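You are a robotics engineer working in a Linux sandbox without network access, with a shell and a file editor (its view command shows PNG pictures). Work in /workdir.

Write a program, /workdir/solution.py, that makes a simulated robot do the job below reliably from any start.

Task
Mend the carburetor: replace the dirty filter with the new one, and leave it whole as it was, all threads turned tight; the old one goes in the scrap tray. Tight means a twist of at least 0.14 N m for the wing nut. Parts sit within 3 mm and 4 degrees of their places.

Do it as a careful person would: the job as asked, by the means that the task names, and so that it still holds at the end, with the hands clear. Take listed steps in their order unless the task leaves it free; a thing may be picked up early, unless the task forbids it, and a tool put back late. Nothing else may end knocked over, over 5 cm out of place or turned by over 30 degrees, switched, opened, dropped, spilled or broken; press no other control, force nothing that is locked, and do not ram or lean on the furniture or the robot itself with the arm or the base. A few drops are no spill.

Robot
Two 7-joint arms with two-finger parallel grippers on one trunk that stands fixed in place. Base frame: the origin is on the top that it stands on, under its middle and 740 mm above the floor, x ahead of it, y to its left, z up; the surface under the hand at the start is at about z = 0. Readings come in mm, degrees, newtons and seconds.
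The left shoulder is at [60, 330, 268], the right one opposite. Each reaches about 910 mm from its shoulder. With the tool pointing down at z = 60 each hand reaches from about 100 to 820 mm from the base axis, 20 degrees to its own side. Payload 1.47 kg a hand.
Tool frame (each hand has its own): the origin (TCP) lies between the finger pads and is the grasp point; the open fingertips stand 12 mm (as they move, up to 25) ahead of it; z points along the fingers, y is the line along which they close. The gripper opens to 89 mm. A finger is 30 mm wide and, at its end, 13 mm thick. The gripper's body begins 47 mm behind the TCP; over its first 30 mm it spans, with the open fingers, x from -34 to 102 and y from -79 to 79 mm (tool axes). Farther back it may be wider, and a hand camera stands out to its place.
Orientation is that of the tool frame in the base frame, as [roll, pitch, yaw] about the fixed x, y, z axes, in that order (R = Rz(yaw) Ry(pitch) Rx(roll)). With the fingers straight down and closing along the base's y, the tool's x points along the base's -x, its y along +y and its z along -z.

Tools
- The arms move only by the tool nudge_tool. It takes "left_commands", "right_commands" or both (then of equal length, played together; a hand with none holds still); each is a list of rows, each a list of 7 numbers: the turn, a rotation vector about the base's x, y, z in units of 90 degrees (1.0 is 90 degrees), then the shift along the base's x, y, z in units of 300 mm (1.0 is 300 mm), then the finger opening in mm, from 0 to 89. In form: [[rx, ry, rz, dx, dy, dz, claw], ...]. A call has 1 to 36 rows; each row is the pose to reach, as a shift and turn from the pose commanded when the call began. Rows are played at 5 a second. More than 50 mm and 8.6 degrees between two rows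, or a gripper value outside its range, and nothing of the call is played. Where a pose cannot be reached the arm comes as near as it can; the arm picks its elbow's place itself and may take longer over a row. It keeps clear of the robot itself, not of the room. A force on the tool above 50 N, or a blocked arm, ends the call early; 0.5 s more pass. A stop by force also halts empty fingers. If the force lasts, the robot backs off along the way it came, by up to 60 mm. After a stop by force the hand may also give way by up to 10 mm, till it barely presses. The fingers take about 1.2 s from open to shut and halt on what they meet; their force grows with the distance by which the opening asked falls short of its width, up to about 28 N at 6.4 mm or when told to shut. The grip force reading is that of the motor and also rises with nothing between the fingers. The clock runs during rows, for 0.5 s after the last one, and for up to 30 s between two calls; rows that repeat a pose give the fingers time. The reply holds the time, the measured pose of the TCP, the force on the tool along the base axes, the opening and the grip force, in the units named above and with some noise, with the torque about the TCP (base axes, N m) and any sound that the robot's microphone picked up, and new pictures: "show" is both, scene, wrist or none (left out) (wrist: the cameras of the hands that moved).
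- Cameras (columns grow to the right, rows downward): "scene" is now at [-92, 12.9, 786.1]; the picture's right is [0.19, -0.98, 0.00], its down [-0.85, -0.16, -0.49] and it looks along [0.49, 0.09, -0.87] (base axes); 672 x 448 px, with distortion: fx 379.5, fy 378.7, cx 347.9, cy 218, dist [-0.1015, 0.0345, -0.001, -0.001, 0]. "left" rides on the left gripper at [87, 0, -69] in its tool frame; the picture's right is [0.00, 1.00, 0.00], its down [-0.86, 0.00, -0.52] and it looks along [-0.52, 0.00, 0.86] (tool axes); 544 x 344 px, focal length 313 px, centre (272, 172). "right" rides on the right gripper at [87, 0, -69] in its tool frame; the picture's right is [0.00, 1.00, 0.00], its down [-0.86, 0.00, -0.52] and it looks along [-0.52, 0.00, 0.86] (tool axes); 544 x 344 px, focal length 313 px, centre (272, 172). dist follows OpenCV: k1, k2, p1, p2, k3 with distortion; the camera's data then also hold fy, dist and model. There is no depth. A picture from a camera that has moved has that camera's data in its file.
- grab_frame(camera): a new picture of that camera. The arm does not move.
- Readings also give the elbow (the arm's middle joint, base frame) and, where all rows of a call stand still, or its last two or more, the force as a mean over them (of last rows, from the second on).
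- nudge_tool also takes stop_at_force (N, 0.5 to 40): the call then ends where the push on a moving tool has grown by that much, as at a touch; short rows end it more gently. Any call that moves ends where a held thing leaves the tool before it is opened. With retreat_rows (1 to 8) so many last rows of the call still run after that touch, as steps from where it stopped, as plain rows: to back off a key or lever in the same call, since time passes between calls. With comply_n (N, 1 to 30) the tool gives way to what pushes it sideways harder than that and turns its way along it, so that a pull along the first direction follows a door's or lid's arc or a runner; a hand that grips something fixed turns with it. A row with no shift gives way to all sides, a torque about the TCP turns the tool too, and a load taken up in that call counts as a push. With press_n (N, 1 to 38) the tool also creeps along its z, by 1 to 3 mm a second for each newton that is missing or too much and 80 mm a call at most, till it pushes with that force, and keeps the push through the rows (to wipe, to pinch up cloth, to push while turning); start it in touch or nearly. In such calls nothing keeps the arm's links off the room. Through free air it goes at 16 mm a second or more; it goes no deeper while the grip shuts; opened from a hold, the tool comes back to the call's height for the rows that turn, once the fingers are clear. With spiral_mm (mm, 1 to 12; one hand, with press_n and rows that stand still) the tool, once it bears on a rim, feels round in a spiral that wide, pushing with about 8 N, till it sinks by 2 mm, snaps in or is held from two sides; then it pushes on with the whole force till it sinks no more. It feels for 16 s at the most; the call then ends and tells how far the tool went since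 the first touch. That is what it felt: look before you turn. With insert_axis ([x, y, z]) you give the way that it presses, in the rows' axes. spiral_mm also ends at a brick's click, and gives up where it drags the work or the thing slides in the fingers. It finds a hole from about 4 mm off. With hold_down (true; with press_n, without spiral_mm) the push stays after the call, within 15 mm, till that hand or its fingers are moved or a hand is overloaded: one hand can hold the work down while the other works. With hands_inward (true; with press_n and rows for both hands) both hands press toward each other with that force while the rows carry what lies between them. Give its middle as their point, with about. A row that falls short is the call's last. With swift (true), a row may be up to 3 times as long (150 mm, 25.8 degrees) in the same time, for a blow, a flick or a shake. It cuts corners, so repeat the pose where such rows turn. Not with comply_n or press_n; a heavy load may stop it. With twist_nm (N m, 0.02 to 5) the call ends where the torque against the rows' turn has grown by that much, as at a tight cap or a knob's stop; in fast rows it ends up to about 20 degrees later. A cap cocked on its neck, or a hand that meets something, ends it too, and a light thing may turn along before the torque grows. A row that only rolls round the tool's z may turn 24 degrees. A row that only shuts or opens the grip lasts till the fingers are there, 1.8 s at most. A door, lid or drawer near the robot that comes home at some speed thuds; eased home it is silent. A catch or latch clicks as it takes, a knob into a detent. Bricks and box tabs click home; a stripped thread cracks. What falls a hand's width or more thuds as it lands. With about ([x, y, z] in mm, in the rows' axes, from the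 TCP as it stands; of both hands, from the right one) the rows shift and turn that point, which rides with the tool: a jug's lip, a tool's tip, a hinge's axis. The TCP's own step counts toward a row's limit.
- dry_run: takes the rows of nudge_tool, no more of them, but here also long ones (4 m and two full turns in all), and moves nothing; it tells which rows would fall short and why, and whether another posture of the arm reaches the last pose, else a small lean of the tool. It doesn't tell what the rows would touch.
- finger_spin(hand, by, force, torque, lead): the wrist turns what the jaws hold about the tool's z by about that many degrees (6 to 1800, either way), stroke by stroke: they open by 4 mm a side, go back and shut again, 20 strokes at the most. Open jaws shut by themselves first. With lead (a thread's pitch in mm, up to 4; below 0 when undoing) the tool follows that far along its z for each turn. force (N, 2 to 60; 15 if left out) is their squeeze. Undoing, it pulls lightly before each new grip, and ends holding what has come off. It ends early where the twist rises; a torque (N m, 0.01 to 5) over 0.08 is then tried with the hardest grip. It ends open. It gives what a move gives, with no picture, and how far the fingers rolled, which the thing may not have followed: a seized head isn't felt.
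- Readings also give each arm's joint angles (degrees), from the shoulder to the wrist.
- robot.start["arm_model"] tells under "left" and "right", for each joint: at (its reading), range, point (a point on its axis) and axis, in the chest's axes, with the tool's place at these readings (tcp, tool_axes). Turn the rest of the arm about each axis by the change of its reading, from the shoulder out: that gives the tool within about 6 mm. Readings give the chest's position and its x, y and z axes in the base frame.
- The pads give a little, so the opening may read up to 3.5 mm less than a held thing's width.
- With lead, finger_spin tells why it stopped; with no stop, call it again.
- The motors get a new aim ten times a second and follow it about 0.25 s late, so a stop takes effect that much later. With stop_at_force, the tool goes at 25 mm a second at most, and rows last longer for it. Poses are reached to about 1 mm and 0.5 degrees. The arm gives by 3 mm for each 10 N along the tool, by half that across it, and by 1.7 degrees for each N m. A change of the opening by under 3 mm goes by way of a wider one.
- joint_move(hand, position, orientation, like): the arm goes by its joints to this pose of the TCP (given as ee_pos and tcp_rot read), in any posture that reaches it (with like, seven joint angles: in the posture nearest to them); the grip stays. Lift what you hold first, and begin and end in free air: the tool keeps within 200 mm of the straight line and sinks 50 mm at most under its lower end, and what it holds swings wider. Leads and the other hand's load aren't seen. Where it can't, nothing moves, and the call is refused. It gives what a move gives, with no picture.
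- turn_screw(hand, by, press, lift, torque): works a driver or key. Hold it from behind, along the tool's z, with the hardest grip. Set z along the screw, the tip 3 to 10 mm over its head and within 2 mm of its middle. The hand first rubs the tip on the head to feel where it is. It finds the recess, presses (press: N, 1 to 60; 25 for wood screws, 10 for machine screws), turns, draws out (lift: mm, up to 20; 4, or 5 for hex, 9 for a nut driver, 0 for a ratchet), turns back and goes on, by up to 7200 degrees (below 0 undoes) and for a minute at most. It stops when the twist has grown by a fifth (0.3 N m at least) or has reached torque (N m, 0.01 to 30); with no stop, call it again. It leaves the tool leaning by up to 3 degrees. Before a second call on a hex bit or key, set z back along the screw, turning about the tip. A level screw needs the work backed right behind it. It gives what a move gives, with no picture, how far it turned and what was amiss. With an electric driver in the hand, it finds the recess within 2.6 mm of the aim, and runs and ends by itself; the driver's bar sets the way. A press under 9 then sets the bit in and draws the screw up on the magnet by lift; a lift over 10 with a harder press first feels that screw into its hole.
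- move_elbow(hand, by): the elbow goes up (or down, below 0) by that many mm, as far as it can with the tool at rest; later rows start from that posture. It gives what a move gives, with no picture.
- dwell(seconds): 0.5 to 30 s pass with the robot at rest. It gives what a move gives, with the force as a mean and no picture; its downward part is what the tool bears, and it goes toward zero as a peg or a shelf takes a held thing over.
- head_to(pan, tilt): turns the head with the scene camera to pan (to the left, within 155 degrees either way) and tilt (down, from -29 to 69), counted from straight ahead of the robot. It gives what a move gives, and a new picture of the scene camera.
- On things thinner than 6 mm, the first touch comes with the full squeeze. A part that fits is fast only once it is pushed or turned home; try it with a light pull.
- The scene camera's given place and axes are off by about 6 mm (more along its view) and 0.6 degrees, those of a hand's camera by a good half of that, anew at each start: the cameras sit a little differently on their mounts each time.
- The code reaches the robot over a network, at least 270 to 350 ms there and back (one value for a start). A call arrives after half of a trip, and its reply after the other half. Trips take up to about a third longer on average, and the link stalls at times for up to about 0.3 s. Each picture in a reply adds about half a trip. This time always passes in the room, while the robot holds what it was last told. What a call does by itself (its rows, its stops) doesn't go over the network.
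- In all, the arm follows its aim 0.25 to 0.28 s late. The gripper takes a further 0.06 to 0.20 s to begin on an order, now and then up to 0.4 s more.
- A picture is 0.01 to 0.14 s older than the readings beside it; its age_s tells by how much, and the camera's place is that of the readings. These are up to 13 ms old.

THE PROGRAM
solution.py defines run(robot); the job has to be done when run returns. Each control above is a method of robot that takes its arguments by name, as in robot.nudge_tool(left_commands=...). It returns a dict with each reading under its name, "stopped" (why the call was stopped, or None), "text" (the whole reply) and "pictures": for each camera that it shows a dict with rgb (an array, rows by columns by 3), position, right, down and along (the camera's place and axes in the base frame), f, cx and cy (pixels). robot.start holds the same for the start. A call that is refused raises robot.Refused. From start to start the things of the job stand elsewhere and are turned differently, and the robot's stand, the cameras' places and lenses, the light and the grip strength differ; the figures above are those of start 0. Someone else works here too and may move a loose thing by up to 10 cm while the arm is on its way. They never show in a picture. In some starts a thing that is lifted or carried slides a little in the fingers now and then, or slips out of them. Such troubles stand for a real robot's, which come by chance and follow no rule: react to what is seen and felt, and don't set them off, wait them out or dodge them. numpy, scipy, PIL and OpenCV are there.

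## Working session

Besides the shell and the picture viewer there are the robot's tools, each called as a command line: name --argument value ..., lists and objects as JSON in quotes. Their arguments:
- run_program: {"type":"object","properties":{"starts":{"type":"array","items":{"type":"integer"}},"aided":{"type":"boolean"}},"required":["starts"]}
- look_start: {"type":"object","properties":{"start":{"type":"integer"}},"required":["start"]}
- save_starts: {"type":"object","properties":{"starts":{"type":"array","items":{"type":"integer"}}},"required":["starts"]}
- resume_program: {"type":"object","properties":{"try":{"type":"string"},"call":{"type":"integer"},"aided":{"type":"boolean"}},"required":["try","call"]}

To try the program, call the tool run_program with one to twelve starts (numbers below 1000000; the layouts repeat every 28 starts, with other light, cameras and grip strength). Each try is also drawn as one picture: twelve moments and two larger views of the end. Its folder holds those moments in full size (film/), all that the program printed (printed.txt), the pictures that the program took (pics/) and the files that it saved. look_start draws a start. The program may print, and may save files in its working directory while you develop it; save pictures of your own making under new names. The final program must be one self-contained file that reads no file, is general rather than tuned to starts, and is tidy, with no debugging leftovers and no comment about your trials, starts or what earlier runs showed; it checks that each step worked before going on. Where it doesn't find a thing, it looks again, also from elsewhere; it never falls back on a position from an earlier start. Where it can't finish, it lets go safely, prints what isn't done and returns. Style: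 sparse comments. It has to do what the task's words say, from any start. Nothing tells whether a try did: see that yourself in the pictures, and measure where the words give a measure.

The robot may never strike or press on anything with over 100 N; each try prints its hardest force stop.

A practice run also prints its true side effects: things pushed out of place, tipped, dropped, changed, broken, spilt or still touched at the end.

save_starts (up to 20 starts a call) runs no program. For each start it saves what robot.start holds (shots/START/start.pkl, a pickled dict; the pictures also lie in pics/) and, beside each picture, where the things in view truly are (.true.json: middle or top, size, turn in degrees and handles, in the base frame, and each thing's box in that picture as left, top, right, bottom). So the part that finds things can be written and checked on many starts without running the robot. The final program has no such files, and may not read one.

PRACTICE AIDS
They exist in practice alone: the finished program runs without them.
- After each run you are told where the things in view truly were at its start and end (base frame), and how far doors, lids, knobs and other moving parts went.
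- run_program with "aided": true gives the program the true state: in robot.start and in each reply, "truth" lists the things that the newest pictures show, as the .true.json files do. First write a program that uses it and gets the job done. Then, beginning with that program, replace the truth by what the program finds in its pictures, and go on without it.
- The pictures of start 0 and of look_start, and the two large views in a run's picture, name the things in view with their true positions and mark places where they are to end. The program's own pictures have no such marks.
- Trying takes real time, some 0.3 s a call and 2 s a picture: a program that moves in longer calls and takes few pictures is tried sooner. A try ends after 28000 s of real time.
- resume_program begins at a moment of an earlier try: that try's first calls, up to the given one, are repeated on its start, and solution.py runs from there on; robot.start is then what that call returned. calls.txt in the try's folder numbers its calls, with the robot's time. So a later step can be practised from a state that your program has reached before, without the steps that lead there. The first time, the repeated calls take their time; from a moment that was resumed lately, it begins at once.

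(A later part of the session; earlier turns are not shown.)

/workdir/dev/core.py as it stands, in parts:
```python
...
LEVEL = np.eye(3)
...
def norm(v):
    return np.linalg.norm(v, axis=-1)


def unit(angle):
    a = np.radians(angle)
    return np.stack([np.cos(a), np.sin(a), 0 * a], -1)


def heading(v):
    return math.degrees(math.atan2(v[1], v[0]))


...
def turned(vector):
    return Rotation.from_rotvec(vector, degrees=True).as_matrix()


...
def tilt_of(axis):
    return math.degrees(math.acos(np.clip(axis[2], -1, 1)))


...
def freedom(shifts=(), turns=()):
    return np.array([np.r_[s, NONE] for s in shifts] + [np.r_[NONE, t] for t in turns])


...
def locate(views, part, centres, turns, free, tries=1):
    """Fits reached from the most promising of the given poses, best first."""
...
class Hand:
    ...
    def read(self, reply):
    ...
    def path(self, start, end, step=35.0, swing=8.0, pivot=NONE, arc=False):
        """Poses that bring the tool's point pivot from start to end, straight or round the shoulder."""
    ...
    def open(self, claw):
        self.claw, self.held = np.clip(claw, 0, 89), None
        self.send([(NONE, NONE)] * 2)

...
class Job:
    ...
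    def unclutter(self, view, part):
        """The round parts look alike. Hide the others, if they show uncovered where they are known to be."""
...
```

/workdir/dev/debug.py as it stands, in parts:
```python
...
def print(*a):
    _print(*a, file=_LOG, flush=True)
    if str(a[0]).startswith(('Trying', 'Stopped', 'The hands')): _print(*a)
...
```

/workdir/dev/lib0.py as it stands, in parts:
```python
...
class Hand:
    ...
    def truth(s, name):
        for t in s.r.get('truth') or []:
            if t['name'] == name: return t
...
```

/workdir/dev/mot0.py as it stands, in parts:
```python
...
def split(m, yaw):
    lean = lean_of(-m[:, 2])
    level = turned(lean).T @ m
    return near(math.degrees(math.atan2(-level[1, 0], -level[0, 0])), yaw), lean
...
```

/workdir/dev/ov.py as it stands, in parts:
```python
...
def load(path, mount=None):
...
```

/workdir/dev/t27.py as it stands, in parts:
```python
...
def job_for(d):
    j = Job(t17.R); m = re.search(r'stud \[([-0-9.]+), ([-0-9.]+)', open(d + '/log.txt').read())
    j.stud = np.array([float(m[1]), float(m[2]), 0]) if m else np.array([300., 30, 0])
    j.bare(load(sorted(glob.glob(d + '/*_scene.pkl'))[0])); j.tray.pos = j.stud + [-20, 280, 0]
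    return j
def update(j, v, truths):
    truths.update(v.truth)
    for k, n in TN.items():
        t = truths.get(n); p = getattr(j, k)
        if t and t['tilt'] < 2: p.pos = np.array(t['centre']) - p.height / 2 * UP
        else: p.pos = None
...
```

```bash
cd /workdir; awk '/DROPPED 35 -60/{f=1} f' runs/055_start100/log.txt | grep -v 'pred\|  pic\|search lid' | cut -c1-200 | grep -B4 -A3 'blocked (\|blocked;\|no longer\|out of reach' | grep -v '^Trying\|RAISED.*stopped' | head -90
```

```text
  . r joint 0  [394.8, -567.4, 380.5] a-105 l0 w 80.2 F [ 0.9 -0.1  0.3] Mz 0.01 j3 -47 j7 -97 el 14 t 1117.1
  . l nudge 35  [230.8, 526.5, 312.7] a253 l0 w 79.4 F [-0.8  1.4  0.3] Mz 0.01 j3 -13 j7 36 el -97 t 1137.3
  !! ELBOW [-97.4, 255.0, 509.3]
     >> the left forearm leant on something, up to 31 N
     >> stopped in row 21 (left hand): the arm was blocked (forearm on something outside); the commanded pose is now the measured one
recover  
  . l joint 0  [396.7, 565.1, 380.3] a105 l0 w 79.4 F [ 0.5 -0.1  0.2] Mz -0.02 j3 -47 j7 -97 el 16 t 1140.9
  . r nudge 23  [194.3, 8.7, 260.0] a-60 l0 w 80.2 F [-0.1  0.   0.6] Mz -0.01 j3 8 j7 -54 el 23 t 1173.4
--
  . l joint 0  [395.3, 565.1, 379.9] a105 l0 w 79.4 F [-0.1  0.   0.1] Mz -0.02 j3 -46 j7 -97 el 12 t 1396.6
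  . r nudge 31  [189.0, -612.2, 325.3] a-211 l0 w 80.2 F [0.2 0.6 1.3] Mz 0.01 j3 -30 j7 -14 el -92 t 1401.2
  !! ELBOW [-91.7, -296.6, 520.3]
     >> the right forearm leant on something, up to 26 N
     >> stopped in row 15 (right hand): the arm was blocked; the commanded pose is now the measured one
recover  
  . r joint 0  [396.0, -565.4, 379.8] a-105 l0 w 80.2 F [ 0.4 -0.4  0. ] Mz 0.0 j3 -46 j7 -98 el 14 t 1403.8
  . r nudge 23  [194.4, 7.6, 260.0] a-60 l0 w 80.2 F [0.  0.4 0. ] Mz 0.03 j3 8 j7 -54 el 22 t 1434.5
--
settle True lid [344.9 -65.5  79.5] yaw 4 tilt 113.2 e0.72 c0.85 s0.71 TRUE [347.0, -73.0, 86.0] yaw 15.0 tilt 68 err [ -7.9  20.5 -12.6]
find  lid [344.9 -65.5  79.5] yaw 4 tilt 113.2 e0.72 c0.85 s0.71 TRUE [347.0, -73.0, 86.0] yaw 15.0 tilt 68 err [ -7.9  20.5 -12.6]
  . r nudge 11  [460.4, -51.7, 259.7] a-198 l62 w 60.1 F [0.3 0.1 1. ] Mz 0.0 j3 -2 j7 47 el 306 t 1527.9
  . r nudge 5  [459.9, -52.7, 133.0] a-198 l62 w 60.1 F [0.3 0.3 0.4] Mz 0.03 j3 -2 j7 37 el 313 t 1529.7
track RAISED Slipped('the lid is no longer there')
lay_flat RAISED Slipped('the lid is no longer there')
  . r nudge 5  [459.4, -52.3, 260.0] a-198 l62 w 60.1 F [-0.4 -0.5 -0.9] Mz 0.0 j3 -3 j7 47 el 303 t 1532.2
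recover  
  . r nudge 10  [404.0, -80.8, 260.8] a-195 l0 w 80.0 F [0.2 0.  0.3] Mz 0.0 j3 -3 j7 51 el 62 t 1535.4
--
settle True lid [343.3 -64.9  81.2] yaw 61 tilt 114.5 e0.62 c0.79 s0.75 TRUE [347.0, -73.0, 86.0] yaw 15.0 tilt 68 err [ -9.2  21.1 -11.2]
find  lid [343.3 -64.9  81.2] yaw 61 tilt 114.5 e0.62 c0.79 s0.75 TRUE [347.0, -73.0, 86.0] yaw 15.0 tilt 68 err [ -9.2  21.1 -11.2]
  . r nudge 20  [458.9, -53.3, 261.0] a-200 l62 w 60.2 F [-0.3  0.1  0.3] Mz -0.01 j3 7 j7 52 el 306 t 1561.7
  . r nudge 5  [458.0, -53.6, 135.2] a-200 l62 w 60.2 F [-0.2 -0.2 -0.4] Mz 0.03 j3 6 j7 42 el 318 t 1563.5
track RAISED Slipped('the lid is no longer there')
lay_flat RAISED Slipped('the lid is no longer there')
  . r nudge 5  [458.9, -53.6, 261.0] a-200 l62 w 60.2 F [-0.4  0.5  0.7] Mz -0.01 j3 8 j7 52 el 308 t 1566.2
recover  
  . r nudge 10  [401.7, -79.5, 260.0] a-195 l0 w 80.0 F [ 0.8 -0.4  1.2] Mz 0.02 j3 9 j7 50 el 56 t 1569.2
--
settle True lid [275.5 -60.7  81.7] yaw -13 tilt 72.0 e0.87 c0.78 s0.68 TRUE [271.0, -75.0, 87.0] yaw -57.0 tilt 72 err [-0.7  0.5 -0.5]
find  lid [275.5 -60.7  81.7] yaw -13 tilt 72.0 e0.87 c0.78 s0.68 TRUE [271.0, -75.0, 87.0] yaw -57.0 tilt 72 err [-0.7  0.5 -0.5]
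  . r nudge 17  [407.3, -95.8, 260.4] a-33 l68 w 32.5 F [0.1 0.8 0.1] Mz 0.01 j3 1 j7 -127 el 266 t 1681.5
  . r nudge 5  [408.2, -95.6, 136.5] a-33 l69 w 32.5 F [ 0.4 -0.5 -0.4] Mz 0.02 j3 0 j7 -135 el 296 t 1683.3
track RAISED Slipped('the lid is no longer there')
lay_flat RAISED Slipped('the lid is no longer there')
  . r nudge 2  [408.2, -95.6, 136.8] a-33 l69 w 54.5 F [-0.2 -0.   0.1] Mz 0.0 j3 0 j7 -135 el 296 t 1685.7
  . r nudge 5  [407.5, -94.9, 260.3] a-33 l69 w 54.5 F [ 0.5 -0.5 -0.8] Mz 0.01 j3 2 j7 -126 el 268 t 1687.5
recover  
--
  . l joint 0  [395.7, 564.7, 380.1] a105 l0 w 79.4 F [ 0.1 -0.7 -0.6] Mz -0.02 j3 -47 j7 -97 el 15 t 1908.9
  . r nudge 33  [186.3, -609.1, 326.8] a-216 l0 w 80.4 F [ 0.6 -0.4  0.8] Mz -0.03 j3 -28 j7 -10 el -92 t 1913.8
  !! ELBOW [-92.3, -293.0, 522.1]
     >> the right forearm leant on something, up to 31 N
     >> stopped in row 16 (right hand): the arm was blocked; the commanded pose is now the measured one
recover  
  . r joint 0  [395.8, -565.5, 380.3] a-105 l0 w 80.4 F [-0.8  0.2 -0.8] Mz 0.0 j3 -46 j7 -98 el 15 t 1916.5
  . r nudge 18  [483.9, -80.7, 259.3] a-105 l0 w 80.4 F [ 0.1 -0.1 -0.1] Mz 0.02 j3 -14 j7 -45 el 116 t 1947.4
--
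  . l joint 0  [396.1, 565.6, 380.5] a105 l0 w 79.4 F [-0.4 -0.3  0.2] Mz -0.01 j3 -46 j7 -98 el 14 t 2196.7
  . r nudge 31  [190.2, -612.7, 326.0] a-211 l0 w 80.4 F [-0.6 -0.6  0.9] Mz -0.01 j3 -32 j7 -12 el -100 t 2200.6
  !! ELBOW [-100.5, -303.4, 517.2]
     >> the right forearm leant on something, up to 18 N
     >> stopped in row 15 (right hand): the arm was blocked (forearm on something outside); the commanded pose is now the measured one
recover  
  . r joint 0  [396.4, -565.1, 380.1] a-105 l0 w 80.4 F [-0.8  0.  -0.7] Mz 0.0 j3 -47 j7 -97 el 17 t 2203.2
     >> the right forearm leant on something, up to 10 N
--
settle True lid [275.7 -60.8  82.3] yaw -20 tilt 71.9 e0.85 c0.74 s0.71 TRUE [271.0, -75.0, 87.0] yaw -57.0 tilt 72 err [-0.4  0.4  0.1]
find  lid [275.7 -60.8  82.3] yaw -20 tilt 71.9 e0.85 c0.74 s0.71 TRUE [271.0, -75.0, 87.0] yaw -57.0 tilt 72 err [-0.4  0.4  0.1]
  . r nudge 18  [411.7, -102.9, 260.2] a-34 l75 w 32.4 F [ 0.4  0.3 -0.2] Mz 0.0 j3 -37 j7 -140 el 269 t 2341.2
  . r nudge 5  [411.7, -101.3, 121.8] a-34 l75 w 32.4 F [ 0.3  0.1 -0.8] Mz -0.01 j3 -35 j7 -149 el 296 t 2343.0
track RAISED Slipped('the lid is no longer there')
lay_flat RAISED Slipped('the lid is no longer there')
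  . r nudge 2  [411.7, -101.2, 121.9] a-34 l75 w 54.5 F [-0.3  0.2 -0.1] Mz 0.03 j3 -35 j7 -149 el 296 t 2345.3
  . r nudge 5  [411.3, -101.9, 261.4] a-34 l75 w 54.5 F [0.6 0.2 0.4] Mz -0.01 j3 -38 j7 -140 el 268 t 2347.2
recover  
--
find  lid [276.2 -61.1  81.6] yaw -27 tilt 71.9 e0.87 c0.80 s0.75 TRUE [271.0, -75.0, 87.0] yaw -57.0 tilt 72 err [-0.   0.2 -0.5]
  . r nudge 16  [413.0, -109.5, 259.7] a-36 l81 w 32.3 F [-1.2  0.  -0.1] Mz -0.02 j3 -20 j7 -133 el 282 t 2386.1
  . r nudge 6  [413.7, -109.5, 106.7] a-36 l81 w 32.3 F [0.9 0.  0.6] Mz 0.01 j3 -19 j7 -144 el 316 t 2388.1
track 42.8 lid [234.8 -50.3  81.6] yaw -27 tilt 71.9 e0.82 c0.92 s0.94 TRUE [271.0, -75.0, 87.0] yaw -57.0 tilt 72 err [-41.4  10.9  -0.5]
lay_flat RAISED Slipped('the lid is out of reach')
  . r nudge 2  [413.7, -109.4, 107.2] a-36 l81 w 54.1 F [-0.1 -0.   0.3] Mz -0.01 j3 -19 j7 -144 el 316 t 2391.1
  . r nudge 6  [413.1, -109.1, 260.1] a-36 l81 w 54.1 F [ 0.2 -0.6  0. ] Mz -0.02 j3 -20 j7 -133 el 284 t 2393.1
recover  
```

View /workdir/runs/055_start100/film.png

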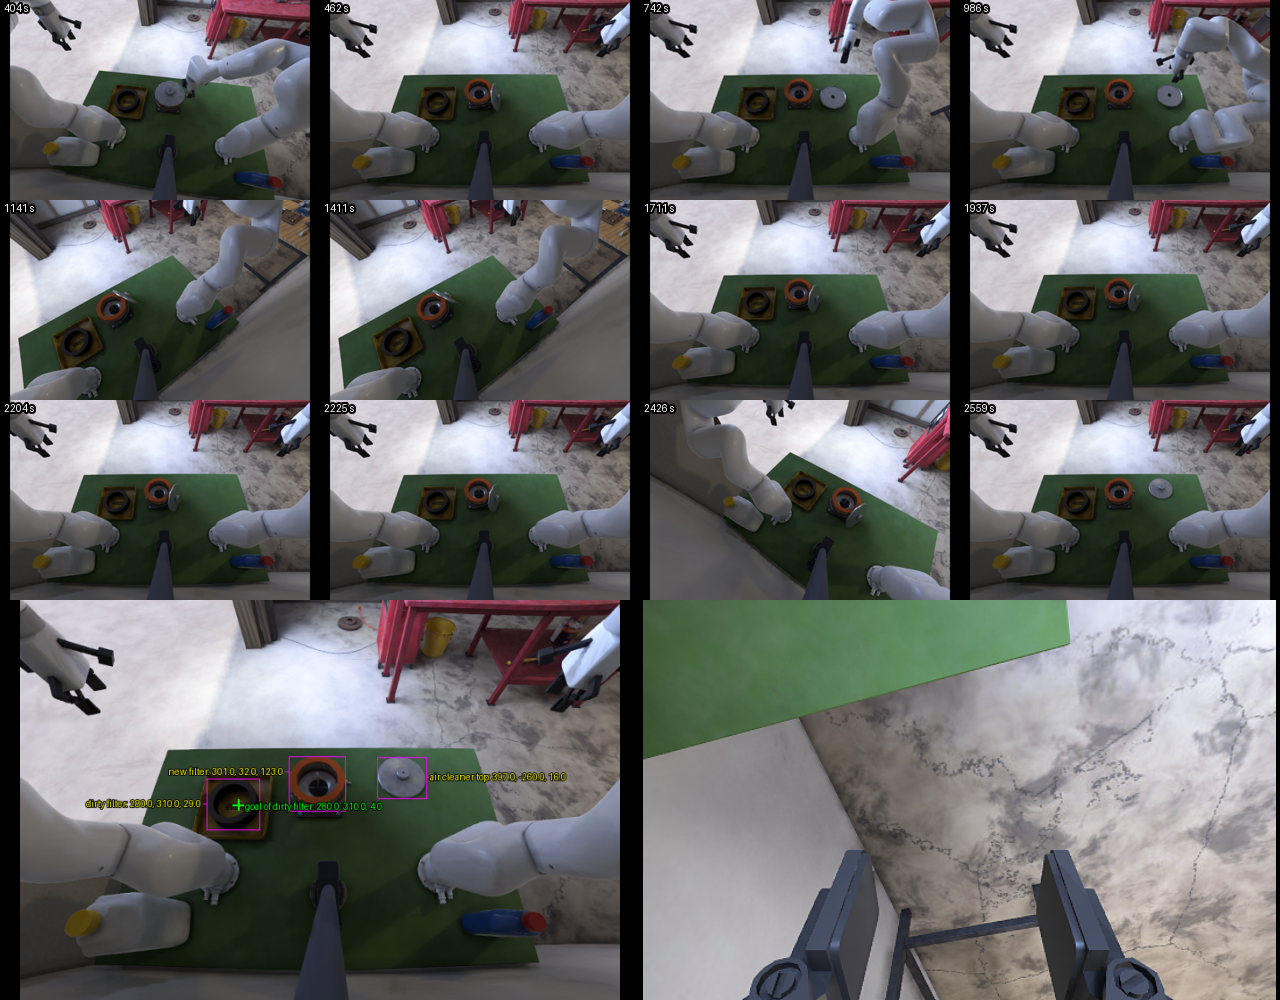

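```bash
cd /workdir; python - <<'E'
import glob,re,numpy as np
for b in ('032','033','039','040','041','045'):
    out=[]
    for log in sorted(glob.glob(f'runs/{b}_*/log.txt')):
        t=open(log).read()
        el=[int(x) for x in re.findall(r' el (-?\d+) t ',t)]
        pr=[(int(a),int(b_),c) for c,a,b_ in re.findall(r'pred (\S+) el (-?\d+) vs (-?\d+)',t)]
        out.append((min(el), max(float(c) for _,_,c in pr) if pr else None))
    print(b,out)
E
cat > dev/t30.py <<'E'
"""true-pose fits and search results for the leaning lid"""
import sys; sys.path.insert(0,'/workdir/dev')
from t27 import *
def truth_pose(t, stud):
    c = np.array(t['centre']); best=None
    out = heading(c - stud)
    return [(c - turned(t['tilt']*unit(out+90+d))[:,2]*15.5, turned(t['tilt']*unit(out+90+d))) for d in range(-40,41,10)]
def cases():
    for d in ('047_start100','052_start100','055_start100'):
        d='/workdir/runs/'+d; j=job_for(d); truths={}
        for f in sorted(glob.glob(d+'/*.pkl')):
            v=load(f); update(j,v,truths); t=v.truth.get('air cleaner top')
            if t and 60<t['tilt']<80 and t['centre'][2]<100: yield j,f,v,t
if __name__=='__main__':
    seen=[]
    for j,f,v,t in cases():
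        j.unclutter(v,j.lid)
        P=truth_pose(t,j.stud)
        fit=locate([v],j.lid,np.array([p for p,_ in P]),np.array([r for _,r in P]),freedom(2*LEVEL,3*LEVEL[:2]),2)[0]
        print(f[14:17],f.split('/')[-1],t['centre'],f'facing{(v.eye-fit.pos)@fit.turn[:,2]/norm(v.eye-fit.pos):.2f} t{tilt_of(fit.turn[:,2]):.0f} e{fit.edges:.2f} c{fit.colour:.2f} s{fit.seen:.2f} sc{fit.score:.2f}') if fit.seen>0.5 else None
E
timeout 550 python dev/t30.py | cut -c1-110 > /tmp/t30.txt; wc -l /tmp/t30.txt; awk 'NR%2' /tmp/t30.txt | head -60
```

```text
032 [(-89, 142.0), (-93, 173.0), (-89, 158.0), (-84, 151.0), (-85, 127.0), (-88, 160.0), (-87, 159.0), (-89, 158.0), (-82, 133.0), (-85, 133.0), (-88, 165.0), (-86, 164.0)]
033 []
039 [(-86, 146.0), (-88, 155.0), (-88, 149.0), (-85, 149.0), (-84, 135.0), (-89, 139.0), (-84, 127.0), (-85, 123.0), (-88, 160.0), (-82, 168.0), (-90, 147.0), (-88, 161.0)]
040 [(-85, 135.0), (-86, 146.0), (-93, 346.0), (-87, 143.0), (-89, 164.0), (-87, 169.0), (-90, 173.0), (-85, 132.0), (-87, 158.0), (-85, 136.0), (-84, 128.0), (-92, 179.0)]
041 [(-87, 135.0), (-89, 164.0), (-88, 148.0), (-91, 165.0), (-88, 159.0), (-83, 150.0), (-86, 130.0), (-84, 143.0), (-85, 127.0), (-84, 144.0), (-85, 145.0), (-88, 141.0)]
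045 [(-85, 145.0), (-87, 164.0), (-84, 136.0), (-88, 153.0), (-86, 150.0), (-86, 160.0), (-89, 318.0), (-86, 126.0), (-86, 126.0), (-86, 148.0), (-90, 165.0), (-88, 148.0)]
128 /tmp/t30.txt
047 008_right.pkl [310.0, -84.0, 86.0] facing0.42 t69 e0.78 c0.74 s0.69 sc0.10
047 010_right.pkl [310.0, -84.0, 86.0] facing-0.15 t70 e0.87 c0.95 s0.61 sc0.13
052 000_scene.pkl [361.0, -57.0, 89.0] facing-0.18 t77 e0.80 c0.87 s0.67 sc0.12
052 003_scene.pkl [361.0, -57.0, 89.0] facing-0.18 t77 e0.82 c0.85 s0.67 sc0.12
052 005_scene.pkl [361.0, -57.0, 89.0] facing-0.18 t74 e0.87 c0.91 s0.69 sc0.14
052 008_right.pkl [361.0, -57.0, 89.0] facing-0.00 t77 e0.86 c0.78 s0.67 sc0.12
052 010_right.pkl [361.0, -57.0, 89.0] facing0.18 t76 e0.90 c0.77 s0.92 sc0.12
052 014_right.pkl [361.0, -57.0, 89.0] facing0.18 t75 e0.87 c0.80 s1.00 sc0.17
052 020_right.pkl [361.0, -57.0, 89.0] facing0.63 t76 e0.94 c0.66 s0.78 sc0.17
052 022_right.pkl [361.0, -57.0, 89.0] facing0.62 t76 e0.93 c0.69 s0.78 sc0.17
052 024_right.pkl [361.0, -57.0, 89.0] facing0.60 t75 e0.83 c0.76 s0.75 sc0.15
052 026_right.pkl [361.0, -57.0, 89.0] facing0.62 t76 e0.96 c0.68 s0.78 sc0.17
052 028_right.pkl [361.0, -57.0, 89.0] facing0.62 t76 e0.94 c0.68 s0.78 sc0.17
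052 030_right.pkl [361.0, -57.0, 89.0] facing0.60 t76 e0.88 c0.77 s0.75 sc0.16
055 004_right.pkl [284.0, -85.0, 86.0] facing0.44 t67 e0.87 c0.76 s0.56 sc0.09
055 006_scene.pkl [284.0, -85.0, 86.0] facing0.33 t69 e0.77 c0.68 s0.94 sc0.12
055 008_scene.pkl [284.0, -85.0, 86.0] facing-0.32 t100 e0.59 c0.66 s0.94 sc0.13
055 014_right.pkl [284.0, -85.0, 86.0] facing0.23 t67 e0.88 c0.77 s0.97 sc0.17
055 016_right.pkl [284.0, -85.0, 86.0] facing0.43 t67 e0.88 c0.77 s0.89 sc0.15
055 018_right.pkl [284.0, -85.0, 86.0] facing-0.03 t67 e0.93 c0.95 s0.75 sc0.10
055 020_right.pkl [284.0, -85.0, 86.0] facing-0.01 t66 e0.91 c0.95 s0.75 sc0.10
055 022_scene.pkl [298.0, -84.0, 87.0] facing0.27 t71 e0.69 c0.81 s1.00 sc0.12
055 072_scene.pkl [347.0, -73.0, 86.0] facing-0.06 t74 e0.83 c0.76 s0.94 sc0.13
055 074_scene.pkl [347.0, -73.0, 86.0] facing-0.11 t79 e0.81 c0.72 s0.92 sc0.14
055 076_scene.pkl [347.0, -73.0, 86.0] facing-0.03 t71 e0.95 c0.78 s0.94 sc0.14
055 079_right.pkl [347.0, -73.0, 86.0] facing0.28 t68 e0.84 c0.80 s0.81 sc0.16
055 081_right.pkl [347.0, -73.0, 86.0] facing0.40 t68 e0.84 c0.73 s0.89 sc0.14
055 084_right.pkl [347.0, -73.0, 86.0] facing0.16 t68 e0.89 c0.72 s0.94 sc0.12
055 086_right.pkl [347.0, -73.0, 86.0] facing0.04 t69 e0.85 c0.82 s0.92 sc0.09
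055 100_scene.pkl [347.0, -73.0, 86.0] facing-0.05 t77 e0.83 c0.78 s1.00 sc0.13
055 102_scene.pkl [347.0, -73.0, 86.0] facing-0.06 t74 e0.88 c0.74 s0.94 sc0.13
055 105_right.pkl [347.0, -73.0, 86.0] facing-0.04 t72 e0.83 c0.77 s0.89 sc0.12
055 109_right.pkl [347.0, -73.0, 86.0] facing0.50 t68 e0.92 c0.76 s0.86 sc0.16
055 111_right.pkl [347.0, -73.0, 86.0] facing0.64 t68 e0.94 c0.74 s0.81 sc0.18
055 113_right.pkl [347.0, -73.0, 86.0] facing0.63 t68 e0.91 c0.76 s0.78 sc0.17
055 115_right.pkl [347.0, -73.0, 86.0] facing0.49 t68 e0.84 c1.00 s1.00 sc0.20
055 117_right.pkl [347.0, -73.0, 86.0] facing0.65 t68 e0.93 c0.76 s0.83 sc0.17
055 124_right.pkl [271.0, -75.0, 87.0] facing0.48 t72 e0.88 c0.61 s0.86 sc0.13
055 126_right.pkl [271.0, -75.0, 87.0] facing-0.08 t71 e0.86 c1.00 s0.64 sc0.11
055 128_right.pkl [271.0, -75.0, 87.0] facing0.32 t72 e0.85 c0.64 s0.89 sc0.11
055 131_scene.pkl [271.0, -75.0, 87.0] facing-0.37 t111 e0.64 c0.59 s0.89 sc0.11
055 133_scene.pkl [271.0, -75.0, 87.0] facing0.35 t73 e0.75 c0.66 s0.92 sc0.11
055 138_right.pkl [271.0, -75.0, 87.0] facing0.29 t72 e0.76 c0.72 s0.75 sc0.08
055 144_right.pkl [271.0, -75.0, 87.0] facing0.55 t72 e0.79 c0.91 s0.64 sc0.13
055 151_scene.pkl [271.0, -75.0, 87.0] facing-0.41 t116 e0.68 c0.54 s0.86 sc0.12
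055 153_scene.pkl [271.0, -75.0, 87.0] facing0.35 t73 e0.81 c0.66 s0.92 sc0.12
055 156_right.pkl [271.0, -75.0, 87.0] facing-0.07 t73 e0.78 c0.72 s0.69 sc0.10
055 160_right.pkl [271.0, -75.0, 87.0] facing-0.09 t73 e0.93 c0.94 s0.75 sc0.14
055 164_right.pkl [271.0, -75.0, 87.0] facing-0.08 t72 e0.91 c0.99 s0.61 sc0.11
055 166_right.pkl [271.0, -75.0, 87.0] facing-0.11 t72 e0.92 c0.98 s0.56 sc0.11
055 180_scene.pkl [271.0, -75.0, 87.0] facing-0.37 t112 e0.65 c0.52 s0.89 sc0.12
055 182_scene.pkl [271.0, -75.0, 87.0] facing0.34 t74 e0.73 c0.66 s0.92 sc0.11
055 184_right.pkl [271.0, -75.0, 87.0] facing0.78 t72 e0.91 c0.84 s0.69 sc0.18
055 186_right.pkl [271.0, -75.0, 87.0] facing0.54 t72 e0.83 c0.62 s0.69 sc0.11
055 189_right.pkl [271.0, -75.0, 87.0] facing0.60 t72 e0.86 c0.77 s1.00 sc0.22
055 191_right.pkl [271.0, -75.0, 87.0] facing-0.08 t71 e0.89 c0.97 s0.64 sc0.10
055 193_right.pkl [271.0, -75.0, 87.0] facing0.55 t72 e0.88 c0.66 s0.81 sc0.14
055 195_right.pkl [271.0, -75.0, 87.0] facing-0.04 t75 e0.73 c0.80 s0.92 sc0.12
055 197_scene.pkl [271.0, -75.0, 87.0] facing0.34 t74 e0.73 c0.66 s0.92 sc0.11
055 199_scene.pkl [271.0, -75.0, 87.0] facing0.29 t74 e0.68 c0.67 s0.94 sc0.10
```

```bash
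cd /workdir; for f in runs/0[2-4]*/log.txt; do grep -v '^  \|pred' $f | grep -A5 'Trying again: the .* slipped out' | grep '^Trying\|^find\|^track' | cut -c1-75 | head -4 | sed "s|^|${f:5:12} |"; done | head -120
```

```text
021_start45/ Trying again: the lid slipped out.
021_start45/ find  lid [ 403.2 -435.2    0. ] yaw -0 tilt 0.0 e0.95 c1.00 s1.00 TRUE [40
021_start45/ track 0.8 lid [ 402.5 -435.5    0. ] yaw -0 tilt 0.0 e0.97 c1.00 s0.97 TRUE
021_start45/ Trying again: the wing nut slipped out.
021_start48/ Trying again: the wing nut slipped out.
021_start48/ find  wing nut [ 409.9 -157.9    0. ] yaw 88 tilt 0.0 e0.77 c1.00 s1.00 TRU
027_start45/ Trying again: the wing nut slipped out.
027_start45/ find  wing nut [ 393.7 -209.3    0. ] yaw 110 tilt 0.0 e0.75 c0.99 s1.00 TR
027_start45/ track 0.8 wing nut [ 393.2 -208.6    0. ] yaw 109 tilt 0.0 e0.82 c0.88 s1.0
028_start61/ Trying again: the dirty filter slipped out.
028_start61/ find  dirty filter [266.8  46.1 102.7] yaw 0 tilt 1.7 e0.83 c1.00 s0.75 TRU
028_start61/ track 1.2 dirty filter [265.6  45.8 102.7] yaw 0 tilt 1.7 e0.63 c1.00 s0.57
028_start61/ Trying again: the new filter slipped out.
028_start62/ Trying again: the dirty filter slipped out.
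028_start62/ find  dirty filter [334.1 140.4 103.8] yaw -0 tilt 0.6 e0.92 c1.00 s0.85 TR
028_start62/ track 0.8 dirty filter [333.4 140.8 103.8] yaw -0 tilt 0.6 e0.72 c1.00 s0.6
028_start77/ Trying again: the lid slipped out.
028_start77/ find  lid [ 437.4 -148.6    0. ] yaw -1 tilt 0.0 e0.96 c1.00 s1.00 TRUE [43
028_start77/ track 0.9 lid [ 437.1 -149.4    0. ] yaw -1 tilt 0.0 e0.96 c1.00 s1.00 TRUE
028_start77/ Trying again: the lid slipped out.
031_start66/ Trying again: the lid slipped out.
031_start66/ find  lid [ 397.5 -430.3    0. ] yaw 1 tilt 0.0 e0.95 c1.00 s1.00 TRUE [397
031_start66/ track 0.5 lid [ 397.3 -430.7    0. ] yaw 1 tilt 0.0 e0.97 c1.00 s1.00 TRUE 
031_start66/ Trying again: the wing nut slipped out.
031_start75/ Trying again: the wing nut slipped out.
031_start75/ find  wing nut [ 427.6 -147.2   10. ] yaw 12 tilt 117.2 e0.74 c0.99 s1.00 T
031_start75/ track 0.3 wing nut [ 427.9 -147.4   10. ] yaw 12 tilt 117.2 e0.91 c0.99 s1.
032_start82/ Trying again: the lid slipped out.
032_start82/ find  lid [ 384.7 -182.1    0. ] yaw -0 tilt 0.0 e0.88 c1.00 s1.00 TRUE [38
032_start82/ track 1.2 lid [ 385.9 -182.2    0. ] yaw -0 tilt 0.0 e0.95 c1.00 s1.00 TRUE
032_start83/ Trying again: the new filter slipped out.
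032_start83/ find  new filter [ 390.7 -120.5    0. ] yaw 1 tilt 0.0 e1.00 c1.00 s1.00 TR
032_start83/ track 1.4 new filter [ 389.3 -120.5    0. ] yaw 1 tilt 0.0 e1.00 c1.00 s0.5
032_start87/ Trying again: the wing nut slipped out.
032_start87/ find  wing nut [ 420.6 -118.5    0. ] yaw 81 tilt 0.0 e0.71 c1.00 s1.00 TRU
032_start87/ find  lid [300.8  29.2 142.7] yaw -0 tilt 0.1 e0.95 c1.00 s0.86 TRUE [300.0
032_start92/ Trying again: the lid slipped out.
032_start92/ find  lid [ 421.9 -286.1    0. ] yaw 1 tilt 0.0 e0.95 c1.00 s1.00 TRUE [422
032_start92/ track 0.7 lid [ 421.8 -286.8    0. ] yaw 1 tilt 0.0 e0.94 c1.00 s1.00 TRUE 
039_start112 Trying again: the new filter slipped out.
039_start112 find  new filter [382.7 -96.6   0. ] yaw -0 tilt 0.0 e1.00 c1.00 s1.00 TRUE
039_start112 track 1.3 new filter [382.3 -97.8   0. ] yaw -0 tilt 0.0 e0.99 c1.00 s0.62 
039_start113 Trying again: the wing nut slipped out.
039_start113 find  wing nut [ 389.2 -147.5    0. ] yaw 76 tilt 0.0 e0.72 c1.00 s1.00 TRU
039_start113 track 1.0 wing nut [ 389.2 -148.5    0. ] yaw 75 tilt 0.0 e0.83 c1.00 s1.00
039_start115 Trying again: the lid slipped out.
039_start115 find  lid [ 399.5 -440.2    0. ] yaw 1 tilt 0.0 e0.97 c1.00 s1.00 TRUE [400
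039_start115 track 1.2 lid [ 399.4 -441.4    0. ] yaw 1 tilt 0.0 e0.99 c1.00 s1.00 TRUE 
039_start115 Trying again: the lid slipped out.
039_start123 Trying again: the lid slipped out.
039_start123 find  lid [ 408.8 -375.7    0. ] yaw 1 tilt 0.0 e0.96 c1.00 s1.00 TRUE [409
039_start123 track 0.8 lid [ 408.9 -376.4    0. ] yaw 1 tilt 0.0 e0.95 c1.00 s0.97 TRUE 
041_start137 Trying again: the wing nut slipped out.
041_start137 find  wing nut [ 357.8 -189.3   11.2] yaw -106 tilt 120.1 e0.81 c1.00 s1.00
041_start137 track 0.2 wing nut [ 357.7 -189.4   11.2] yaw -107 tilt 120.1 e0.92 c1.00 s
041_start143 Trying again: the wing nut slipped out.
041_start143 find  wing nut [ 413.5 -127.6    0. ] yaw -100 tilt 0.0 e0.71 c1.00 s1.00 T
041_start143 track 0.2 wing nut [ 413.5 -127.8    0. ] yaw -101 tilt 0.0 e0.84 c1.00 s1.
041_start143 Trying again: the wing nut slipped out.
041_start144 Trying again: the lid slipped out.
041_start144 find  lid [299.1  30.1 143. ] yaw -0 tilt 0.0 e0.94 c1.00 s0.81 TRUE [299.0
041_start144 track 0.2 lid [299.1  30.3 143. ] yaw -0 tilt 0.0 e0.93 c1.00 s0.97 TRUE [2
042_start143 Trying again: the wing nut slipped out.
042_start143 find  wing nut [ 376.2 -176.2    0. ] yaw 27 tilt 0.0 e0.74 c1.00 s1.00 TRU
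042_start143 track 0.5 wing nut [ 375.9 -176.6    0. ] yaw 28 tilt 0.0 e0.80 c1.00 s1.00
045_start149 Trying again: the wing nut slipped out.
045_start149 find  wing nut [387.7 -18.4   0. ] yaw -89 tilt 0.0 e0.71 c1.00 s1.00 TRUE 
045_start149 find  lid [299.5 130.2 142.6] yaw -0 tilt 0.1 e0.90 c1.00 s0.92 TRUE [300.0
045_start149 Trying again: the lid slipped out.
045_start152 Trying again: the lid slipped out.
045_start152 find  lid [ 406.9 -436.8    0. ] yaw 1 tilt 0.0 e0.97 c1.00 s1.00 TRUE [406
045_start152 track 0.7 lid [ 406.2 -436.9    0. ] yaw 1 tilt 0.0 e0.96 c1.00 s0.94 TRUE 
045_start157 Trying again: the lid slipped out.
045_start157 find  lid [299.8  29.1 142.9] yaw -0 tilt 0.1 e0.93 c1.00 s0.86 TRUE [300.0
045_start157 track 0.2 lid [300.   29.1 142.9] yaw -0 tilt 0.1 e0.95 c1.00 s0.97 TRUE [3
045_start157 Trying again: the lid slipped out.
```

```bash
cd /workdir; tail -32 runs/055_start100/log.txt | grep -v pred | cut -c1-200; grep -n 'lay_flat  \|^lower.*lid' runs/055_start100/log.txt | cut -c1-170
```

```text
  pic 207 right
  search lid [275.1 -60.5  82.2] t72 e0.80 c0.73 s0.68 sc0.10 | [271.1 -66.7  90.2] t107 e0.50 c0.78 s0.51 sc0.06 | [210.7  27.3 180.8] t28 e0.43 c0.24 s0.38 sc0.02 10.7s
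settle True lid [275.1 -60.5  82.4] yaw -23 tilt 72.4 e0.84 c0.73 s0.68 TRUE [271.0, -75.0, 87.0] yaw -57.0 tilt 72 err [-1.1  0.7  0.1]
find  lid [275.1 -60.5  82.4] yaw -23 tilt 72.4 e0.84 c0.73 s0.68 TRUE [271.0, -75.0, 87.0] yaw -57.0 tilt 72 err [-1.1  0.7  0.1]
  . r nudge 19  [407.1, -97.0, 260.5] a-33 l70 w 31.5 F [0.1 0.  0.1] Mz -0.02 j3 -23 j7 -135 el 259 t 2520.1
  . r nudge 5  [407.7, -96.6, 134.4] a-33 l70 w 31.5 F [ 0.3  0.  -1.5] Mz 0.0 j3 -21 j7 -144 el 285 t 2521.9
  pic 208 right
track 3.1 lid [278.2 -60.9  82.4] yaw -23 tilt 72.4 e0.61 c0.84 s0.81 TRUE [271.0, -75.0, 87.0] yaw -57.0 tilt 72 err [2.  0.3 0.1]
  . r nudge 2  [396.4, -94.2, 129.0] a-33 l70 w 31.5 F [-0.3  1.  -0.1] Mz 0.0 j3 -21 j7 -144 el 282 t 2523.9
  . r nudge 9 {'stop_at_force': 6} [360.4, -84.4, 116.0] a-33 l70 w 31.5 F [-0.2  0.5 -0.9] Mz -0.01 j3 -22 j7 -146 el 261 t 2526.5
  . r nudge 2  [360.4, -85.7, 116.2] a-32 l70 w 9.1 F [-0.6 -1.5  1.5] Mz 0.27 j3 -22 j7 -146 el 261 t 2528.4
  . r nudge 4  [374.0, -89.5, 119.9] a-31 l70 w 9.1 F [-4.1 -6.2 -0.8] Mz 0.63 j3 -22 j7 -146 el 268 t 2530.0
  pic 209 scene
free_spot [ 400. -245.    0.] lid [294.2 -65.1  86.9] yaw 5 tilt 64.7 e0.61 c0.84 s0.81 TRUE [286.0, -77.0, 89.0] yaw -55.0 tilt 74 err [10.5 -2.   4.6]
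  . r nudge 9  [374.6, -87.5, 370.8] a-33 l69 w 7.3 F [ 0.2  0.5 -1.5] Mz -0.05 j3 -23 j7 -124 el 225 t 2534.1
  . r nudge 11  [440.2, -179.2, 370.1] a-31 l62 w 7.3 F [ 0.5  0.2 -2. ] Mz 0.01 j3 -23 j7 -135 el 203 t 2537.1
  . r nudge 9  [438.9, -179.9, 103.8] a-31 l63 w 7.6 F [-0.3 -0.2  0.6] Mz -0.05 j3 -19 j7 -117 el 232 t 2539.8
  . r nudge 11 {'stop_at_force': 5} [439.0, -179.4, 54.5] a-31 l63 w 12.0 F [0.  0.5 1.7] Mz -0.02 j3 -19 j7 -116 el 244 t 2542.8
  . r nudge 13 {'stop_at_force': 4} [438.8, -180.3, 38.2] a-31 l63 w 13.6 F [0.4 0.8 2.9] Mz 0.0 j3 -18 j7 -115 el 247 t 2546.2
lower -9.6 lid [ 399.3 -246.2   -8.1] yaw 39 tilt 1.1 e0.61 c0.84 s0.81 TRUE [394.0, -264.0, 29.0] yaw -27.0 tilt 9 err [  5.5  18.  -21.6]
  . r nudge 2  [438.9, -181.1, 40.5] a-31 l63 w 34.3 F [-1.6 -1.8  3.4] Mz 0.05 j3 -18 j7 -115 el 248 t 2548.5
  . r nudge 4  [459.0, -145.6, 58.6] a-31 l62 w 35.3 F [-0.5 -0.2  0.8] Mz -0.03 j3 -17 j7 -116 el 255 t 2550.1
lay_flat  lid [ 399.3 -246.2   -8.1] yaw 39 tilt 1.1 e0.61 c0.84 s0.81 TRUE [397.0, -260.0, 16.0] yaw -26.0 tilt 0 err [ 2.5 14.  -8.6]
Stopped the lid will not go to its place
  . r nudge 2  [459.0, -145.7, 58.4] a-31 l62 w 57.3 F [-0.1 -0.2 -0. ] Mz 0.0 j3 -17 j7 -116 el 255 t 2551.7
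  . r nudge 7  [460.0, -146.0, 261.0] a-31 l62 w 57.3 F [-0.2  0.2  0.2] Mz 0.0 j3 -19 j7 -126 el 231 t 2553.9
recover  
  . r nudge 3  [459.5, -146.3, 319.6] a-31 l62 w 57.3 F [-0.3  0.7 -0.4] Mz 0.0 j3 -20 j7 -131 el 231 t 2555.3
  . r joint 0  [396.7, -564.9, 380.0] a-105 l0 w 57.3 F [ 0.1  0.3 -0.1] Mz -0.01 j3 -46 j7 -98 el 14 t 2558.4
112:lower 49.7 lid [ 398.8 -244.9   51.7] yaw -54 tilt 1.6 e0.69 c0.90 s0.81 TRUE [388.0, -249.0, 59.0] yaw 76.0 tilt 32 err [11.1  3.9  8.2]
115:lay_flat  lid [ 398.8 -244.9   51.7] yaw -54 tilt 1.6 e0.69 c0.90 s0.81 TRUE [409.0, -258.0, 16.0] yaw 77.0 tilt 0 err [-9.9 12.9 51.2]
143:lower -0.3 lid [299.9  30.7 142.7] yaw -1 tilt 0.1 e0.88 c1.00 s0.72 TRUE [301.0, 30.0, 159.0] yaw 134.0 tilt 0 err [-1.1  0.7 -0.8]
201:lower -9.5 lid [ 400.4 -365.1   -8.1] yaw -84 tilt 1.0 e0.74 c1.00 s1.00 TRUE [399.0, -383.0, 29.0] yaw -160.0 tilt 9 err [  1.4  18.2 -21.6]
204:lay_flat  lid [ 400.4 -365.1   -8.1] yaw -84 tilt 1.0 e0.74 c1.00 s1.00 TRUE [400.0, -381.0, 16.0] yaw -159.0 tilt 0 err [ 0.4 16.2 -8.6]
232:lower -0.5 lid [299.8  30.7 142.5] yaw -1 tilt 0.3 e0.87 c1.00 s0.72 TRUE [301.0, 30.0, 159.0] yaw -76.0 tilt 0 err [-1.2  0.8 -1. ]
289:lower -9.8 lid [ 395.  -431.    -8.7] yaw -78 tilt 0.8 e0.72 c1.00 s1.00 TRUE [405.0, -451.0, 28.0] yaw 56.0 tilt 8 err [-10.   20.2 -21.2]
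292:lay_flat  lid [ 395.  -431.    -8.7] yaw -78 tilt 0.8 e0.72 c1.00 s1.00 TRUE [403.0, -445.0, 16.0] yaw 56.0 tilt 0 err [-8.  14.2 -9.2]
320:lower -0.6 lid [299.5  31.3 142.4] yaw -1 tilt 0.5 e0.89 c1.00 s0.72 TRUE [300.0, 31.0, 159.0] yaw 134.0 tilt 0 err [-0.5  0.4 -1.1]
380:lower -9.6 lid [ 400.1 -441.    -8.5] yaw -96 tilt 0.8 e0.71 c1.00 s1.00 TRUE [434.0, -460.0, 29.0] yaw -93.0 tilt 9 err [-33.9  19.2 -22. ]
383:lay_flat  lid [ 400.1 -441.    -8.5] yaw -96 tilt 0.8 e0.71 c1.00 s1.00 TRUE [437.0, -457.0, 16.0] yaw -94.0 tilt 0 err [-36.9  16.2  -9. ]
414:lower -0.8 lid [299.9  30.5 142.2] yaw -1 tilt 0.3 e0.84 c1.00 s0.72 TRUE [300.0, 30.0, 159.0] yaw 1.0 tilt 0 err [-0.2  0.5 -1.3]
659:lower 0.2 lid [299.5  31.  143.2] yaw -1 tilt 0.4 e0.93 c1.00 s0.72 TRUE [300.0, 30.0, 159.0] yaw -78.0 tilt 0 err [-0.6  1.  -0.3]
1042:lower -9.6 lid [ 399.3 -246.2   -8.1] yaw 39 tilt 1.1 e0.61 c0.84 s0.81 TRUE [394.0, -264.0, 29.0] yaw -27.0 tilt 9 err [  5.5  18.  -21.6]
1045:lay_flat  lid [ 399.3 -246.2   -8.1] yaw 39 tilt 1.1 e0.61 c0.84 s0.81 TRUE [397.0, -260.0, 16.0] yaw -26.0 tilt 0 err [ 2.5 14.  -8.6]
```

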